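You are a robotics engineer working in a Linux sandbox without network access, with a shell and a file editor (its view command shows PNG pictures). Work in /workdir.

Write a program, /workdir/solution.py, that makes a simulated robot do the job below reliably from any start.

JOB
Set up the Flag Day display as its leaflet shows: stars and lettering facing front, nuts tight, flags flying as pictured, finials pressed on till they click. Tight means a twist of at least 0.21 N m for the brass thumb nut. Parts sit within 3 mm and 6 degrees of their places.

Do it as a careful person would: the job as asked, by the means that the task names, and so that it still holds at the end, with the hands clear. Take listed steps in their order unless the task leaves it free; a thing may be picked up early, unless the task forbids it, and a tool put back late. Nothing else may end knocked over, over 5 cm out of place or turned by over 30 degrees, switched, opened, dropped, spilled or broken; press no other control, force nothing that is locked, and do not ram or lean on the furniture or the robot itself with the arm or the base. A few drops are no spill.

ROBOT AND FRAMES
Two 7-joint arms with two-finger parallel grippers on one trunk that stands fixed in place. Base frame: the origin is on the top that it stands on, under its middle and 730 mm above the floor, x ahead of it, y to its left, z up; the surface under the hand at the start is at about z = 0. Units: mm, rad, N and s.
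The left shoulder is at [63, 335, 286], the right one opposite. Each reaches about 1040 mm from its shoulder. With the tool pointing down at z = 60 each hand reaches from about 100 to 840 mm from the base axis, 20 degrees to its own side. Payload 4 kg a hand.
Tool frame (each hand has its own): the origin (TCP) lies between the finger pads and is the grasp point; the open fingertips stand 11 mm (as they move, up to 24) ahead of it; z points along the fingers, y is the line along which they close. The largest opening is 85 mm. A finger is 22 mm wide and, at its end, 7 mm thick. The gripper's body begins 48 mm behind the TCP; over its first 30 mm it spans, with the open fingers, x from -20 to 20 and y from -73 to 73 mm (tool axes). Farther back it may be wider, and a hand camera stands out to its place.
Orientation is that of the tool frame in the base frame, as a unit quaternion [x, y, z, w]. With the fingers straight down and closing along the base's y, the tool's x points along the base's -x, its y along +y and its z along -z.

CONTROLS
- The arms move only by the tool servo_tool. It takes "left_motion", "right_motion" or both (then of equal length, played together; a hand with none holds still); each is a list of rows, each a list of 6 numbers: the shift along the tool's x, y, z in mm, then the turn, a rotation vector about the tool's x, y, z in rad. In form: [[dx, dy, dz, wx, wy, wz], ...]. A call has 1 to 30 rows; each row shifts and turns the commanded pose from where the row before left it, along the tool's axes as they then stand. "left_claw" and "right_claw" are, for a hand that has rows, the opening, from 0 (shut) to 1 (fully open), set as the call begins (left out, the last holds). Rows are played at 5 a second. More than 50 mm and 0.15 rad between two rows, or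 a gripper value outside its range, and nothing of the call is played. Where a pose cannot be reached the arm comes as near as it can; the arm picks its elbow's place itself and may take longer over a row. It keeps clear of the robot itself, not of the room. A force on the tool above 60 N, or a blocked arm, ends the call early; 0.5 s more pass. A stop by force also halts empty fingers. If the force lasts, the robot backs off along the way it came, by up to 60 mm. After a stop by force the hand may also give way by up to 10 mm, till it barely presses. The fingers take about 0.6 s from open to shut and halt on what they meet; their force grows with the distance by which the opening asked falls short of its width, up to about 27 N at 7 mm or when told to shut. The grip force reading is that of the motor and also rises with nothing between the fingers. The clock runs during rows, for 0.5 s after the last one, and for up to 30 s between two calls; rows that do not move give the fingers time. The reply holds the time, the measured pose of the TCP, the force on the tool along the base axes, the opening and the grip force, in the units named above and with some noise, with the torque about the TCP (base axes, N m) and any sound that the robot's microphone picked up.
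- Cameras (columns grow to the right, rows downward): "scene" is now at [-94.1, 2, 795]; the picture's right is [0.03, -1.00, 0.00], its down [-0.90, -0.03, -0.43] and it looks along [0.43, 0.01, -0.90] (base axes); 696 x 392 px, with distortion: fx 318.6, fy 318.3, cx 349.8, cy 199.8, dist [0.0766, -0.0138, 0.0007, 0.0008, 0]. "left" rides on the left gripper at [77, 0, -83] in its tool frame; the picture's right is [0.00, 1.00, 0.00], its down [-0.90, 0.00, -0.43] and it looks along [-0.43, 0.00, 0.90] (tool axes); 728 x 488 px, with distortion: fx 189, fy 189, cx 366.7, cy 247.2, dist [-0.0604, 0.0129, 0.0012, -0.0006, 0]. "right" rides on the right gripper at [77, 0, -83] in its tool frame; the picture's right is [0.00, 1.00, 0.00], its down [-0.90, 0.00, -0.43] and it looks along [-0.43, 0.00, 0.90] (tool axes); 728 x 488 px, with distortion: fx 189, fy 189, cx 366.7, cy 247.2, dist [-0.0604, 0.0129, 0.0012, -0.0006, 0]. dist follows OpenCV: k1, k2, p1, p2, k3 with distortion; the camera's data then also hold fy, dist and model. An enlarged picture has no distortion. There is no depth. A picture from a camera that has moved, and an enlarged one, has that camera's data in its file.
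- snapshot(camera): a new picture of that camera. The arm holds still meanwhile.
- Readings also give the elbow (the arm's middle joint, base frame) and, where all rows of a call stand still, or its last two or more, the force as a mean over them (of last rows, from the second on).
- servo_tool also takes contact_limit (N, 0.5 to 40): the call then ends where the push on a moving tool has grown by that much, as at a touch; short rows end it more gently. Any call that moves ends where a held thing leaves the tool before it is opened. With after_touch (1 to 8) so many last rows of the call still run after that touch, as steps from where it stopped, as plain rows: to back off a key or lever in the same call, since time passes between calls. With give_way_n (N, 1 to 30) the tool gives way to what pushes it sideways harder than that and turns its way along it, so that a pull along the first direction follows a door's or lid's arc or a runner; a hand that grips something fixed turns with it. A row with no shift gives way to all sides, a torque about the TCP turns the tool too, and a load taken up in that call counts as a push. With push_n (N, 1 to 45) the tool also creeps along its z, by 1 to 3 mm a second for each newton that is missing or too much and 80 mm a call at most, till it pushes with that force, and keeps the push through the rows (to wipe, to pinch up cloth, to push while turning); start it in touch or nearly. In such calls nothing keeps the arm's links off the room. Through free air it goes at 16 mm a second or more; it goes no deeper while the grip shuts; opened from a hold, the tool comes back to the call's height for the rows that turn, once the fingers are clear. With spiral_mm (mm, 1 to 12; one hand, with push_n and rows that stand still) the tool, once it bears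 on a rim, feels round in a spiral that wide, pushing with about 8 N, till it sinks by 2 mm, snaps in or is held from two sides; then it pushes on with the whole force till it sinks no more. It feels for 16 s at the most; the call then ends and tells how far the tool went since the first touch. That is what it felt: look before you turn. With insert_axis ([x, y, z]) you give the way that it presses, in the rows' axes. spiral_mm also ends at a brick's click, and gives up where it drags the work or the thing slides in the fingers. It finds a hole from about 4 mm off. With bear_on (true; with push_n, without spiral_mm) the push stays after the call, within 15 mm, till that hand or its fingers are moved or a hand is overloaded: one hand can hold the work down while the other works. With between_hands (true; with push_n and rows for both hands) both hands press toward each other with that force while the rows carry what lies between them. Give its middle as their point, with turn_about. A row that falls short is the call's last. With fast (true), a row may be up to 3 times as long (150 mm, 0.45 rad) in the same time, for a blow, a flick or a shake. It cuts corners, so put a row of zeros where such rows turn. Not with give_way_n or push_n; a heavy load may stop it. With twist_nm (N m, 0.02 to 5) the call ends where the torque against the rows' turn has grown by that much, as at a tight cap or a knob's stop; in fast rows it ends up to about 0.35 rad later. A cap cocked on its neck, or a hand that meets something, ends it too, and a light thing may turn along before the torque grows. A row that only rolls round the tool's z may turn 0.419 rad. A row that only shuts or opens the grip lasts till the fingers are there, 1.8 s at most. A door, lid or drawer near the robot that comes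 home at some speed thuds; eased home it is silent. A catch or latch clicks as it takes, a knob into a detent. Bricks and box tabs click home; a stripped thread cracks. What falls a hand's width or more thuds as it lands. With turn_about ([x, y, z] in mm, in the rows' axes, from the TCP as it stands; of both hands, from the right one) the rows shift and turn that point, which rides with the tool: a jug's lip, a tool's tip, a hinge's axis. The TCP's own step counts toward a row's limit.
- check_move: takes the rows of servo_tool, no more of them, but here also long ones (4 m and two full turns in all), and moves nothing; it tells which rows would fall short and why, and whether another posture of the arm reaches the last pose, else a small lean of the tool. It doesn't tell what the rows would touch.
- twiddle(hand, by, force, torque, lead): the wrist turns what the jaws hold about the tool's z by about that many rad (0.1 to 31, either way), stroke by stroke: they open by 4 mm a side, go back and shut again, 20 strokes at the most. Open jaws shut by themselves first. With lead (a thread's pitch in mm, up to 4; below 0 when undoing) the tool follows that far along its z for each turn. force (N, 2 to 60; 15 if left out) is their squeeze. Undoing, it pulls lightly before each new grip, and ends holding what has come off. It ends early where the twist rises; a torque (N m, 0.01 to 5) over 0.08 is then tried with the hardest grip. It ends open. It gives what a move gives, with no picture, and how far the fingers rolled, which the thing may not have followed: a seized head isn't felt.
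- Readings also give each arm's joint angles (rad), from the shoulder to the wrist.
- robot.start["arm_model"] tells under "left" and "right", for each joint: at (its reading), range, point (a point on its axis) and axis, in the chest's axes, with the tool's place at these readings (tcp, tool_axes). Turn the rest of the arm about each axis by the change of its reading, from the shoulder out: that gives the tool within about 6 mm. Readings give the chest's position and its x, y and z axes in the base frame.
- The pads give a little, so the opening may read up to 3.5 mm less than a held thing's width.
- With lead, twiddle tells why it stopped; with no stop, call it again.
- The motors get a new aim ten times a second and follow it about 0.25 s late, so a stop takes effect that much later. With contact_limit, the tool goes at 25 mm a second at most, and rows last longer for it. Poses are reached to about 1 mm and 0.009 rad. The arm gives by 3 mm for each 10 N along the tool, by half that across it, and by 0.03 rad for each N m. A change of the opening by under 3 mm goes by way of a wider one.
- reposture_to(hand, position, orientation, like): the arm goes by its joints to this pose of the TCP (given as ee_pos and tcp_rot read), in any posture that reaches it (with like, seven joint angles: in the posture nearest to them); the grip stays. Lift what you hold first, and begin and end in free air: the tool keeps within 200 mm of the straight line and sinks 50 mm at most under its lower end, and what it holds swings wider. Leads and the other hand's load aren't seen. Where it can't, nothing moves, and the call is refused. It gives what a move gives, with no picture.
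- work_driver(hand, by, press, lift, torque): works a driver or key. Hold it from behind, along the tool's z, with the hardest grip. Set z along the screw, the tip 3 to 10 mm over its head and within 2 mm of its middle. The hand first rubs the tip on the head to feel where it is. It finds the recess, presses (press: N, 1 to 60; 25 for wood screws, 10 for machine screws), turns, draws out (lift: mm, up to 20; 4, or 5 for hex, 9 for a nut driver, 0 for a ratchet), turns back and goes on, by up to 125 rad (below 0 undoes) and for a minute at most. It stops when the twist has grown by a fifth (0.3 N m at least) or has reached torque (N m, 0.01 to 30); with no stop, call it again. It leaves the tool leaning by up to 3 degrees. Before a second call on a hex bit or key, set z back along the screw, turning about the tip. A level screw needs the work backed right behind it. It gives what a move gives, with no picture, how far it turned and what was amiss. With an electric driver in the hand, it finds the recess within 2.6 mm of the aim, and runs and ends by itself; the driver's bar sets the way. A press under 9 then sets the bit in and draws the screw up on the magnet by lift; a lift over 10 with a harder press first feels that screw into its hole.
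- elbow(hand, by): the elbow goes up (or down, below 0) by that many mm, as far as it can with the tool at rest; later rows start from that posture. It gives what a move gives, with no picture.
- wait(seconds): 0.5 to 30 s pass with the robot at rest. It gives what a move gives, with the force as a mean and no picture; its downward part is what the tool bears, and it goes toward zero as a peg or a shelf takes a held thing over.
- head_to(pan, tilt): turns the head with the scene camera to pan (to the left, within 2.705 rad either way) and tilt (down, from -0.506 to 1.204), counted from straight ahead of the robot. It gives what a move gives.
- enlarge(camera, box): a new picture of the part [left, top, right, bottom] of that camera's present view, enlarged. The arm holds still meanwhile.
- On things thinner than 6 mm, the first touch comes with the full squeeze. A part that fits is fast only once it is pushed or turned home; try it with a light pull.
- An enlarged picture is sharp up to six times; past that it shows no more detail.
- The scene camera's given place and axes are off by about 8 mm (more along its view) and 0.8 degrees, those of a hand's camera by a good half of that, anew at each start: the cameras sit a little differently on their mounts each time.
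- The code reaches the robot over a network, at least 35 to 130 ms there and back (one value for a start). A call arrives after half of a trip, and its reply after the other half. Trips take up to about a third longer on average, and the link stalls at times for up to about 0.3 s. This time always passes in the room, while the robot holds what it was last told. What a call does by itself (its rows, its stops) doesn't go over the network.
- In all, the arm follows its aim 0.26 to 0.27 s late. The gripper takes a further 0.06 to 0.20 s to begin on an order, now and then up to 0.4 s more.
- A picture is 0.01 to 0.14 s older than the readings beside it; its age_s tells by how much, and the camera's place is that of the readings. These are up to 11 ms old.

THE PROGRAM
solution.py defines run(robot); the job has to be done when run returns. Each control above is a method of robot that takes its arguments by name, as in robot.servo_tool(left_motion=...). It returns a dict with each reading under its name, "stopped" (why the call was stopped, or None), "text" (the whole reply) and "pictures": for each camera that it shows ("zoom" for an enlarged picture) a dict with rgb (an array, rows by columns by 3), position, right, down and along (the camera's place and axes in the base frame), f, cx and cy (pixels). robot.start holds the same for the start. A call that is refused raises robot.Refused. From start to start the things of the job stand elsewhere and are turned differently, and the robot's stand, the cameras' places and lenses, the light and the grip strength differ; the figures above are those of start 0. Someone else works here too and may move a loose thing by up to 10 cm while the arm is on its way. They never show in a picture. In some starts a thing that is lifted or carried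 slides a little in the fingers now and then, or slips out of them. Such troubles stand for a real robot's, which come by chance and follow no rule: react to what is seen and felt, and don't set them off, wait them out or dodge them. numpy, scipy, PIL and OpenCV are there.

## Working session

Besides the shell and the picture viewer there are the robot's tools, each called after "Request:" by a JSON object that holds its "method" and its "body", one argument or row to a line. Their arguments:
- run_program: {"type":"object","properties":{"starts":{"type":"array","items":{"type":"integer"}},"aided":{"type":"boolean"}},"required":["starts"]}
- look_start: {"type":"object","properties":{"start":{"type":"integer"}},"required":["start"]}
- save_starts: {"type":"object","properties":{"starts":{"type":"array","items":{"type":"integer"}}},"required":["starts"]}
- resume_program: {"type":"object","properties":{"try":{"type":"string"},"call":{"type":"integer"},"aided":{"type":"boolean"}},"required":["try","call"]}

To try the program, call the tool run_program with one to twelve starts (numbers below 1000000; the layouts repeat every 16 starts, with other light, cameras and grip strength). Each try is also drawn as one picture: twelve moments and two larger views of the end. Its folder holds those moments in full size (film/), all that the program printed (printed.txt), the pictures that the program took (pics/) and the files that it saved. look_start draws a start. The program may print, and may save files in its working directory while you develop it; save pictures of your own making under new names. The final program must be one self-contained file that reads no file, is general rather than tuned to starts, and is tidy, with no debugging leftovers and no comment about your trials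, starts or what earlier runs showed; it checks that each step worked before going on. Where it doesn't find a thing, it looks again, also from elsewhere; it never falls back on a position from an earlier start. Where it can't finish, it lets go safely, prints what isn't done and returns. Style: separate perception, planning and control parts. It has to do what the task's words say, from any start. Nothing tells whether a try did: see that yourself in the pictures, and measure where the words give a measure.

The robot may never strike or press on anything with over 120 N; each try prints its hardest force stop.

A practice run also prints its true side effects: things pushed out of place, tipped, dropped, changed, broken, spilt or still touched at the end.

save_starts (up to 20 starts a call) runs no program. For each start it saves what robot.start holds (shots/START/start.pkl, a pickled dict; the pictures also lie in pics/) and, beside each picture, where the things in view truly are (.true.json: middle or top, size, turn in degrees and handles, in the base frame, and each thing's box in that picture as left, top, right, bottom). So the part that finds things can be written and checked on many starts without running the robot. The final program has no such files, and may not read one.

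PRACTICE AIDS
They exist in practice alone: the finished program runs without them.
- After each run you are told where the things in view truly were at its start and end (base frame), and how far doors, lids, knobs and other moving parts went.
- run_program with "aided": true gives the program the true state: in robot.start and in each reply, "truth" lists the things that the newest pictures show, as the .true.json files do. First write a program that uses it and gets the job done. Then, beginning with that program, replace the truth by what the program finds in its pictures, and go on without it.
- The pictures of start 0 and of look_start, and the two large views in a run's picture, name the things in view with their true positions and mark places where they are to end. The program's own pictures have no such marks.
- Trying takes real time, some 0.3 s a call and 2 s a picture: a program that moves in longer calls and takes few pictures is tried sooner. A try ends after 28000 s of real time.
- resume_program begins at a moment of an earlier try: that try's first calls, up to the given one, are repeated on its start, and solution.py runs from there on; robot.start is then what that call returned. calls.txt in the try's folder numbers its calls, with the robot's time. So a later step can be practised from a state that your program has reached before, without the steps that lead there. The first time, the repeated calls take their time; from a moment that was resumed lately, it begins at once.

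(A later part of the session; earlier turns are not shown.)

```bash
    """Takes one part, in the working hand, from where it lies to the seat of its step."""
    PECKS = 24

    def __init__(self, place, step):
        self.place, self.room, self.hand = place, place.room, place.hand
        self.step, self.shape = step, step.shape
        self.like = np.eye(4)       # how the part is to be turned in its seat, among the turns that are alike
        self.source = None          # the part as it lay
        self.way_out = Z            # the way the hand came in

    def goal(self):
        return self.step.goal() @ self.like

    def offset(self):
        """Where the held part is, in the frame of its seat."""
        return inverse(self.goal()) @ self.hand.held

    def tool_for(self, offset):
        return self.goal() @ offset @ inverse(self.hand.in_hand)

    # ---- Taking and letting go ----

    def fetch(self, plan):
        hand, thing = self.hand, plan.thing
        hand.set_fingers(self.step.width + self.step.play)
        self.place.travel(plan.pick.hover, plan.pick.posture)
        self.room.loose.remove(thing)
        view = self.place.look(around(thing.pose, self.shape, 12), boxes_of(self.room.mounted))
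        if self.shape in FLAGS.values() and upright(thing.pose):
            view.screens += self.room.stands + thing.boxes()[1:]
            fit, needed = fit_staff(self.shape, [view], plan.pick.part, 3, 6), 0.4
        else:
            fit, needed = fit_on_table(thing.outline or self.shape, [view], plan.pick.part, 8), 0.62
        trace("pick", self.step.name, plan.pick.part, fit, show=(view, self.shape, fit.pose))
        if not fit.holds(needed) or distance(fit.pose, thing.pose) > 8:
            raise Setback(f"the part for the {self.step.name} is not where it was")
        goal, self.way_out = fit.pose @ plan.grip, unit(plan.pick.hover[:3, 3] - (plan.pick.part @ plan.grip)[:3, 3])
        hand.feel_towards(goal, 6.0)
        if distance(hand.tool, goal) > 4:
            raise Setback(f"the fingers met something on their way to the part for the {self.step.name}")
        hand.squeeze()
        if not hand.holds(self.step.width):
            raise Setback(f"the fingers missed the part for the {self.step.name}")
        self.source = replace(thing, pose=fit.pose)
        hand.load, hand.in_hand = self.shape, frame((inverse(hand.tool) @ goal)[:3, 3] * (1, 0, 1)) @ inverse(plan.grip)
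        hand.move_by(self.source.way_out(), 10.0)

    def let_go(self):
        self.hand.set_fingers(max(self.step.width, self.hand.opening) + 5)
        self.hand.load = None
        self.hand.move_by(HOVER * self.way_out)

    def put_back(self):
        """Sets the held part down where it was taken from."""
        depth = np.linalg.norm(self.source.way_out()) - 14
        back = Handling(self.place, replace(self.step, base=None, seat=self.source.pose, entry=depth))
        back.hover()
        if depth:
            back.enter(np.eye(4), 4.0)
        self.hand.feel_towards(back.tool_for(shift(z=-8)), 4.0, 1.5)
        back.let_go()
        self.room.loose.append(self.source)

    # ---- Measuring ----

    def measure_grip(self, slack=2.0):
        """Measures how the part sits in the fingers; slack is how far it may have slid along its own z.
        Returns how far that is from what was thought."""
        hand, shape, before = self.hand, self.shape, self.hand.held
        if not hand.holds(self.step.width):
            raise Setback(f"the {self.step.name} slipped out of the fingers")
        pads, screens = carry(hand.tool, (fingertip(self.step.width) - 8) * Z), boxes_of(self.room.mounted)
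        if shape in FLAGS.values():
            screens, slack = screens + [Box.spanning((-12, 12), (-6, 6), (-20, 24)).moved(hand.tool)], min(slack, 0.5)
        view = self.place.look(around(before, shape, 8), screens)
        fit = fit_held(shape, view, view.tool @ hand.in_hand, pads, slack)
        trace("in hand", fit, show=(view, shape, fit.pose))
        if not fit.holds(0.4, 0.1):
            view = self.place.look(around(before, shape, 0.4 * np.ptp(around(before, shape, 20), axis=0).max()), screens)
            fit = search_held(shape, view, view.tool @ hand.in_hand, pads, slack)
            trace("searched in hand", inverse(before) @ fit.pose, fit, show=(view, shape, fit.pose))
        if not fit.holds(0.4):
            raise Setback(f"the {self.step.name} is not seen in the fingers")
        hand.in_hand = inverse(view.tool) @ fit.pose
        return np.linalg.norm(around(hand.held, shape, 0) - around(before, shape, 0), axis=1).max()

    def measure_base(self):
        """Measures the part that this one goes on, in the same pose of the hand. Returns whether it is there."""
        if not self.step.base:
            return True
        base = self.step.base.thing
        screens = [box.moved(self.hand.held) for box in self.shape.boxes]
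        screens += boxes_of(thing for thing in self.room.mounted if thing is not base and (base.shape is FOOT or thing.shape is not PLINTH))
        if base.shape in FLAGS.values():
            view = self.place.look(carry(self.goal(), block((-25, 25), (-25, 25), (-60, 30))), screens + base.boxes()[1:])
            fit = fit_staff(base.shape, [view], base.pose, 0.4, 6)
        else:
            view = self.place.look(around(base.pose, base.shape, 10), screens)
            fit = fit_pose(base.shape, [view], base.pose, base.pose, (1, 1, 0, 0, 0, 0.01), 4)
        trace("base", fit, show=(view, base.shape, fit.pose))
        if fit.holds(0.45) and base.shape is FOOT:
            self.room.move_foot(fit.pose)
        elif fit.holds(0.45):
            base.pose = fit.pose
        return fit.holds(0.45)

    def hover(self):
        """Brings the held part over its seat, and measures both there."""
        for _ in range(4):
            reach = seat_reaches(self.hand.arm, self.step, [inverse(self.hand.in_hand)], self.place.obstacles())[0]
            if not np.isfinite(reach.cost):
                raise Setback(f"the {self.step.name} cannot be seated as it is held")
            self.like, self.way_out = inverse(self.step.goal()) @ reach.part, self.step.goal()[:3, 2]
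            self.place.travel(reach.hover, reach.posture)
            if self.measure_grip() > 9:
                continue
            if self.measure_base():
                return
            self.place.refind_display()
        raise Setback(f"the {self.step.name} cannot be brought over its seat")

    # ---- Seating ----

    def enter(self, stance, depth):
        """Feels the held part, in that pose relative to its seat, into the seat's mouth and that much deeper."""
        hand, mouth, search = self.hand, self.step.entry, HoleSearch()

        def tool_at(height):
            return self.tool_for(stance @ shift(*search.aim, height))

        hand.feel_towards(tool_at(mouth + 3), 4.0)
        for peck in range(self.PECKS):
            top = tool_at((inverse(stance) @ self.offset())[2, 3] + 1.5 * (peck > 0))
            rows = rows_between(hand.aim, top, 3.0) + [STILL] + rows_between(top, tool_at(mouth - depth - 2.5), 0.8)
            hand.play(rows[:29] + [STILL], contact_limit=3.0)
            *spot, height = (inverse(stance) @ self.offset())[:3, 3]
            trace("enter", search.aim, inverse(stance) @ self.offset())
            if height < mouth - depth:
                return
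            search.missed_at(np.array(spot))
            if peck in (1, 9) or not hand.holds(self.step.width):
                hand.in_hand = hand.in_hand @ shift(z=mouth - height)
                self.measure_grip(0.4)
                self.measure_base()
                search = HoleSearch()
        raise Setback(f"the {self.step.name} does not go in")

    def slide_home(self):
        for _ in range(4):
            if self.offset()[2, 3] > 6:
                self.hand.feel_towards(self.tool_for(shift(z=3)), 6.0, 2.5)
            touched = self.hand.feel_towards(self.tool_for(shift(z=min(self.offset()[2, 3], 0) - 5)), 4.0, 0.8)["stopped"]
            trace("home", self.offset())
            if touched and self.offset()[2, 3] < 2.5:
                return
            if self.offset()[2, 3] < -8:
                break
        if not touched or self.offset()[2, 3] > 9:
            raise Setback(f"the {self.step.name} does not come home")

    def slot_in(self):
        """Sets the plaque in with its held end first, and draws that end against the end of the slot."""
        hand, end = self.hand, np.sign(inverse(self.hand.in_hand)[0, 3]) * X

        def slanted(inset, height, angle):
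            return frame((PLAQUE_HALF - inset) * end + height * Z) @ turn(angle * np.cross(Z, end)) @ frame(-PLAQUE_HALF * end)

        self.enter(slanted(6, 0, 6 * DEG), 4.0)
        for height, angle in ((5, 6 * DEG), (1, 0.0)):
            inset = PLAQUE_HALF - carry(inverse(self.goal()) @ hand.aim @ hand.in_hand, PLAQUE_HALF * end) @ end
            hand.feel_towards(self.tool_for(slanted(inset + 0.5, height, angle)), 4.0, 1.0)
            hand.feel_towards(frame((inset + 5) * self.goal()[:3, :3] @ end) @ hand.aim, 2.5, 0.8)
            trace("drawn", self.offset())

    def press_on(self):
        """Presses the finial on till it clicks: as it is held, and if it slides in the fingers, on its point."""
        hand, clicks = self.hand, self.place.link.clicks
        for force in (11.0, 18.0):
            hand.feel_towards(self.tool_for(shift(z=-5)), force, 0.8)
            trace("pressed", force, self.offset())
            if self.place.link.clicks > clicks:
                return
        hand.set_fingers(self.step.width + 5)
        hand.load, tips = None, hand.tool @ shift(z=fingertip(0))
        over = self.goal() @ shift(z=FINIAL_HEIGHT + 14)
        hand.glide(frame(over[:3, 3] - tips[:3, 3]) @ hand.aim, 10.0)
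        hand.squeeze()
        hand.feel_towards(frame(-22 * self.way_out) @ hand.aim, 22.0, 0.8)
        if self.place.link.clicks == clicks:
            raise Setback(f"the {self.step.name} does not click")

    def screw_down(self):
        """Turns the nut, which is held on the start of its thread, stroke by stroke till it is tight."""
        hand, width, goal, lead = self.hand, self.step.width, self.goal(), THREAD_PITCH / (2 * np.pi)
        back, forth = free_roll(hand.arm, hand.posture, hand_balls(width + 9) + (0, 0, -3, 0), self.place.obstacles())
        trace("roll", back, forth)
        if forth - back < 0.7:
            raise Setback(f"no room to turn the {self.step.name}")
        first = [self.tool_for(shift(z=THREAD_LENGTH - 0.5 - lead * roll) @ turn(-roll * Z))
                 for roll in np.arange(0, min(forth, 3.0) + 0.01, 0.13)]
        hand.play(rows_through([hand.aim] + first))
        turned = roll = 0.13 * (len(first) - 1)
        hand.load, seated = None, False
        for _ in range(int(75 / (forth - back)) + 3):
            height = 0.0 if seated else max(THREAD_LENGTH - lead * turned, 0.0)
            start = goal @ shift(z=height) @ turn(-back * Z) @ grip_at((0, 0, 2.3), 0, 0, width).tool
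            there = hand.aim @ turn((back - roll) * Z)
            hand.play([STILL] * 2 + rolling_rows(back - roll) + rows_between(there, start, 5.0), width + 8)
            if seated:
                hand.squeeze()
                twists = []
                for _ in range(int(min(2.4, forth - back) / 0.15)):
                    hand.play(rolling_rows(0.15), 0.0)
                    twists.append(-hand.reading("torque") @ hand.tool[:3, 2])
                trace("twists", np.array(twists))
                if max(twists) > TIGHT:
                    return
                roll, seated = back + 0.15 * len(twists), False
            else:
                reply = hand.play([STILL] * 3 + rolling_rows(forth - back, min(height, lead * (forth - back))), 0.0, twist_nm=0.16)
                roll = back + (-heading(inverse(goal @ turn(-back * Z)) @ hand.tool @ TOOL_DOWN) + 0.3) % (2 * np.pi) - 0.3
                turned, seated = turned + roll - back, bool(reply["stopped"])
                trace("stroke", turned, hand.posture, hand.reading("elbow"))
                if not hand.holds(width):
                    raise Setback(f"the {self.step.name} is not on its stud")
        raise Setback(f"the {self.step.name} does not get tight")

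    def insert(self):
        if self.shape is PLAQUE:
            self.slot_in()
        elif self.shape is NUT:
            self.enter(np.eye(4), 1.3)
            self.screw_down()
        elif self.shape is FINIAL:
            self.enter(np.eye(4), 3.0)
            self.press_on()
        else:
            self.enter(np.eye(4), 6.0)
            self.slide_home()

    def back_out(self):
        """Draws the held part out of its seat, if it is in or near it."""
        x, y, height = self.offset()[:3, 3]
        if np.hypot(x, y) < 25 and -30 < height < self.step.entry + 15:
            self.hand.feel_towards(frame((self.step.entry + 20 - height) * self.way_out) @ self.hand.aim, 10.0)

    def seat(self):
        for attempt in range(3):
            try:
                self.hover()
                checkpoint(self.place, step=self.step, like=self.like)
                return self.insert()
            except Setback as setback:
                trace("setback while seating:", setback)
                if not self.hand.load or not self.hand.holds(self.step.width):
                    raise
                self.back_out()
        raise Setback(f"the {self.step.name} cannot be seated")

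    def inspect(self):
        """Checks that the part sits in its place, and enters it as mounted; or else, if it is there at all, as loose."""
        goal = self.goal()
        if self.shape in FLAGS.values():
            self.room.mounted.append(thing := Thing(self.shape, sagged(goal, SOCKET_DEPTH / 2)))
            try:
                pose = self.place.sight_flag(thing)
            finally:
                self.room.mounted.remove(thing)
        else:
            screens = boxes_of(thing for thing in [self.room.foot] + self.room.mounted if self.shape is not PLINTH)
            view = self.place.look(around(goal, self.shape, 12), screens)
            sigma = (2, 0.3, 6, 0.02, 0.08, 0) if self.shape is PLAQUE else (0.6, 0.6, 4, 0.02, 0.02, 0.2 * (self.shape is NUT))
            fit = fit_pose(self.shape, [view], goal, goal, sigma, 6)
            trace("inspect", self.step.name, goal, fit, show=(view, self.shape, fit.pose))
            pose = fit.pose if fit.holds(0.3) else None
        true_state(self.place, self.step)
        if pose is None:
            raise Setback(f"the {self.step.name} is not seen in its place")
        if (inverse(goal) @ pose)[2, 3] > 2.8 or angle_between(goal, pose) > 4 * DEG and self.shape not in (NUT, FINIAL):
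            trace("MISPLACED", inverse(goal) @ pose)
        self.step.thing = Thing(self.shape, pose if self.shape in FLAGS.values() else goal)
        self.room.mounted.append(self.step.thing)

    def break_off(self):
        """After a setback: frees the hand, and returns the spot near which the part should be."""
        hand = self.hand
        if hand.load and hand.holds(self.step.width):
            self.put_back()
        else:
            hand.load = None
            hand.set_fingers(max(self.step.width, hand.opening) + 5)
            hand.feel_towards(frame(40 * self.way_out) @ hand.aim, 10.0)
        return hand.tool[:3, 3] * (1, 1, 0)


class Job:
    """Goes through the leaflet's steps, and tries again after setbacks."""
    SETBACKS = 6        # in a row

    def __init__(self, robot):
        self.place = Workplace(robot)
        self.foot, self.stages = leaflet_steps()
        self.handling = None
        self.last_spot = None       # where a part was last missed

    def persist(self, action):
        for remaining in reversed(range(self.SETBACKS)):
            try:
                return action()
            except Setback as setback:
                trace("SETBACK", setback)
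                if self.handling:
                    handling, self.handling = self.handling, None
                    self.last_spot = handling.break_off()
                if not remaining:
                    raise

    def do_one_of(self, steps):
        place, room, shape = self.place, self.place.room, steps[0].shape
        checkpoint(place)
        if room.missing(shape, room.things()) and (self.last_spot is not None or not room.known(shape)):
            place.look_again(shape, room.foot.pose[:3, 3] if self.last_spot is None else self.last_spot)
        self.last_spot = None
        if not room.known(shape):
            raise Setback(f"no part for the {steps[0].name} is in sight")
        tolls = {side: 0.0 if hand is place.hand else 0.25 if hand.calibrated else 0.5 for side, hand in place.hands.items()}
        plan = plan_stage([hand.arm for hand in place.hands.values()], tolls, steps, room.known(shape)[:len(steps)], room)
        trace("plan", plan.step.name, plan.arm.side, plan.cost, plan.grip)
        place.take_over(plan.arm.side)
        self.handling = Handling(place, plan.step)
        self.handling.fetch(plan)
        self.handling.seat()
        self.handling.let_go()
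        self.handling.inspect()
        self.handling = None

    def do_all(self):
        if self.foot.thing is None:
            self.persist(self.place.survey)
            self.foot.thing = self.place.room.foot
        for steps in self.stages:
            while todo := [step for step in steps if step.thing is None]:
                self.persist(lambda: self.do_one_of(todo))
        checkpoint(self.place)
        for step in self.stages[-1]:
            self.place.sight_flag(step.base.thing)

    def undone(self):
        return [step.name for steps in self.stages for step in steps if step.thing is None]


def run(robot):
    job = Job(robot)
    try:
        job.do_all()
    except Setback as setback:
        print(f"Stopped, because {setback}. Not done: {', '.join(job.undone()) or 'the last check'}.")
    if job.place.hand and not job.place.hand.load:
        with suppress(Setback):
            job.place.park(job.place.hand)
EOF
cat > /tmp/e.py <<'EOF'
import sys; sys.path.insert(0,'/workdir/dev')
from ed import *
sub(A,"from dataclasses import","from contextlib import suppress\nfrom dataclasses import")
sub(A,"RACK = Box.spanning","KIT = {PLINTH: 1, ARCH: 1, NUT: 2, PLAQUE: 1, FINIAL: 5} | {shape: RACK_ORDER.count(colour) for colour, shape in FLAGS.items()}\n\nRACK = Box.spanning")
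sub(C,"    def add_stand(",'''    @staticmethod
    def missing(shape, things):
        """Whether the kit has more parts of that shape than these things hold."""
        return sum(thing.shape is shape for thing in things) < KIT[shape]

    def add_stand(''')
sub(D,"    def play(self, rows",'''    def sees(self, points, across):
        """Whether the camera has the points in a near and free view that is not edge-on to the plane with that normal."""
        camera = self.tool @ self.mount
        local = carry(inverse(camera), points)
        inside = (np.abs(local[:, :2]) < local[:, 2:] * (1.3, 0.9)).all() and local[:, 2].max() < 380
        hidden = any(box.moved(self.tool).hides(camera[:3, 3], points).any() for box in hand_boxes(self.opening))
        return inside and not hidden and abs(unit(camera[:3, 3] - points.mean(axis=0)) @ across) > 0.4

    def play(self, rows''')
# dev tail
sub(TAIL,"'fit[sup %.2f n %d v %s mr %s sd %s]' % (a.support, a.count,","'fit[sup %.2f/%.2f n %d v %s mr %s sd %s]' % (a.support, a.weakest, a.count,")
cut(TAIL,"def _state(job):","def _short",'''_SHAPES['in holder'] = PLAQUE_IN_HOLDER; _JOB = []
_init = Job.__init__
def _init2(self, robot): _init(self, robot); _JOB[:] = [self]
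Job.__init__ = _init2
def _name(s): return s and next(k for k, v in _SHAPES.items() if v is s)
def _state(job):
    P = job.place; steps = [job.foot] + [s for st in job.stages for s in st]; T = P.room.things()
    ix = lambda t: T.index(t) if t in T else None
    return dict(things=[(t.shape.name, t.pose, t.certainty, _name(t.outline)) for t in T], steps={s.name: ix(s.thing) for s in steps},
                room={k: [ix(t) for t in getattr(P.room, k)] for k in ('leaflets', 'loose', 'mounted')},
                stands=[(b.pose, b.half) for b in P.room.stands], limit=P.room.right_limit, hand=P.hand.side, wood=P.head.camera.wood,
                hands={s: (h.stated_mount, h.mount, h.calibrated, h.camera.wood, h.load and h.load.name, h.in_hand, h.aim) for s, h in P.hands.items()},
                readings={k: v for k, v in P.link.readings.items() if k != 'pictures'}, start=P.link.robot.first, last=job.last_spot,
                source=job.handling and job.handling.source and job.handling.source.pose)
def checkpoint(place, step=None, **extra):
    _pickle.dump((_state(_JOB[0]), step and step.name, extra), open('state_%d.pkl' % _N[0], 'wb')); _LOG.write('# checkpoint %d\\n' % _N[0])
def _restore(robot, path):
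    S, stepname, extra = _pickle.load(open(path, 'rb')); now = robot.start; robot.start = robot.first = S['start']
    job = Job(robot); P = job.place; P.link.readings.update(S['readings']); P.link.readings.update({k: v for k, v in now.items() if k != 'pictures'})
    T = [Thing(_SHAPES[t[0]], t[1], t[2], _SHAPES.get(t[3]) if len(t) > 3 else None) for t in S['things']]; P.room.foot = T[0]
    for k, v in S['room'].items(): setattr(P.room, k, [T[i] for i in v])
    steps = {s.name: s for s in [job.foot] + [s for st in job.stages for s in st]}
    for n, i in S['steps'].items(): steps[n].thing = None if i is None else T[i]
    for b in S['stands']: P.room.add_stand(Box(*b))
    P.room.right_limit = S['limit']; P.hand = P.hands[S['hand']]; P.head.camera.wood = S['wood']; job.last_spot = S.get('last')
    for s, (sm, m, c, w, l, ih, aim) in S['hands'].items():
        h = P.hands[s]; h.aim = aim; h.stated_mount, h.mount, h.calibrated, h.camera.wood, h.load, h.in_hand = sm, m, c, w, l and _SHAPES[l], ih
    if stepname:
        H = job.handling = Handling(P, steps[stepname]); H.like = extra.get('like'); H.way_out = H.goal()[:3, 2]
        if S.get('source') is not None: H.source = Thing(H.shape, S['source'])
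    return job
''')
sub(TAIL,"job, step, extra = _restore(spy, RESUME)\n            experiment(job, step, **extra)","experiment(_restore(spy, RESUME))")
sub(TAIL,"def experiment(job, step, **extra): job.do_all()",'''def experiment(job):
    if job.handling: H = job.handling; H.measure_grip(); H.insert(); H.let_go(); H.inspect(); job.handling = None
    job.do_all()''')
sub(TAIL,"if key in x['name'] and","if key in x['name'] and ('flag' in x['name']) == ('flag' in step.shape.name or key == 'plaque') and")
open('dev/x1.py','w').write('''def experiment(job):
    job.stages[2][:] = [s for s in job.stages[2] if s.thing]
    job.do_all()
''')
EOF
python3 /tmp/e.py; dev/build.sh 026_start0/state_222.pkl x1.py; python3 -m pyflakes solution.py 2>/dev/null | head; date
```

```text
built
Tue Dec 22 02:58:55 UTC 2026
```

Request:
{"method": "resume_program", "body": {
  "try": "026_start0",
  "call": 222,
  "aided": true
}}

```text
start 0: the program ran to its end; ended at 1432 s after 534 calls; force stops 0; side effects: none; picture: runs/027_start0/film.png
truly, at the start (base frame, mm): cast iron foot middle [348.0, -69.0, 27.0], turned -102.0 degrees; red plinth middle [265.0, 150.0, 6.0], turned -8.0 degrees; starred arch middle [235.0, 265.0, 32.0], turned 169.0 degrees; red-staffed tin flag middle [223.0, -399.0, 84.0], turned -66.0 degrees; blue-staffed tin flag middle [326.0, -353.0, 91.0], turned -66.0 degrees; white-staffed tin flag middle [428.0, -307.0, 99.0], turned -66.0 degrees; blue-staffed tin flag middle [377.0, -330.0, 91.0], turned -66.0 degrees; red-staffed tin flag middle [274.0, -376.0, 84.0], turned -66.0 degrees; flag day plaque middle [482.0, -39.0, 26.0], turned -79.0 degrees; gilt finial middle [220.0, 73.0, 17.0], turned -150.0 degrees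; gilt finial middle [184.0, -49.0, 17.0], turned 157.0 degrees; gilt finial middle [206.0, 6.0, 17.0], turned 161.0 degrees; gilt finial middle [202.0, -91.0, 17.0], turned 179.0 degrees; gilt finial middle [230.0, -45.0, 17.0], turned -150.0 degrees; brass thumb nut middle [490.0, 74.0, 7.0], turned -176.0 degrees; brass thumb nut middle [487.0, -169.0, 7.0], turned -169.0 degrees
truly, at the end (base frame, mm): cast iron foot middle [348.0, -69.0, 27.0], turned -103.0 degrees; red plinth middle [359.0, -71.0, 24.0], turned 78.0 degrees; starred arch middle [359.0, -72.0, 62.0], turned -102.0 degrees; red-staffed tin flag middle [356.0, 33.0, 80.0], turned 96.0 degrees; blue-staffed tin flag middle [353.0, -151.0, 122.0], turned -87.0 degrees; white-staffed tin flag middle [371.0, -115.0, 153.0], turned -97.0 degrees; blue-staffed tin flag middle [381.0, 4.0, 122.0], turned 67.0 degrees; red-staffed tin flag middle [328.0, -170.0, 80.0], turned -94.0 degrees; flag day plaque middle [309.0, -60.0, 27.0], turned -103.0 degrees; gilt finial middle [373.0, 9.0, 218.0], turned -156.0 degrees; gilt finial middle [368.0, 66.0, 163.0], turned -103.0 degrees; gilt finial middle [347.0, -154.0, 218.0], turned 103.0 degrees; gilt finial middle [320.0, -202.0, 164.0], turned 119.0 degrees; gilt finial middle [377.0, -81.0, 250.0], turned -129.0 degrees; brass thumb nut middle [381.0, 24.0, 51.0], turned 148.0 degrees; brass thumb nut middle [487.0, -169.0, 7.0], turned -169.0 degrees
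olution.py", line 2152, in experiment
    job.do_all()
    ~~~~~~~~~~^^
  File "solution.py", line 2035, in do_all
    self.persist(lambda: self.do_one_of(todo))
    ~~~~~~~~~~~~^^^^^^^^^^^^^^^^^^^^^^^^^^^^^^
  File "solution.py", line 2001, in persist
    return action()
  File "solution.py", line 2035, in <lambda>
    self.persist(lambda: self.do_one_of(todo))
                         ~~~~~~~~~~~~~~^^^^^^
  File "solution.py", line 2017, in do_one_of
    raise Setback(f"no part for the {steps[0].name} is in sight")
<run_path>.Setback: no part for the finial of the left blue flag is in sight
```

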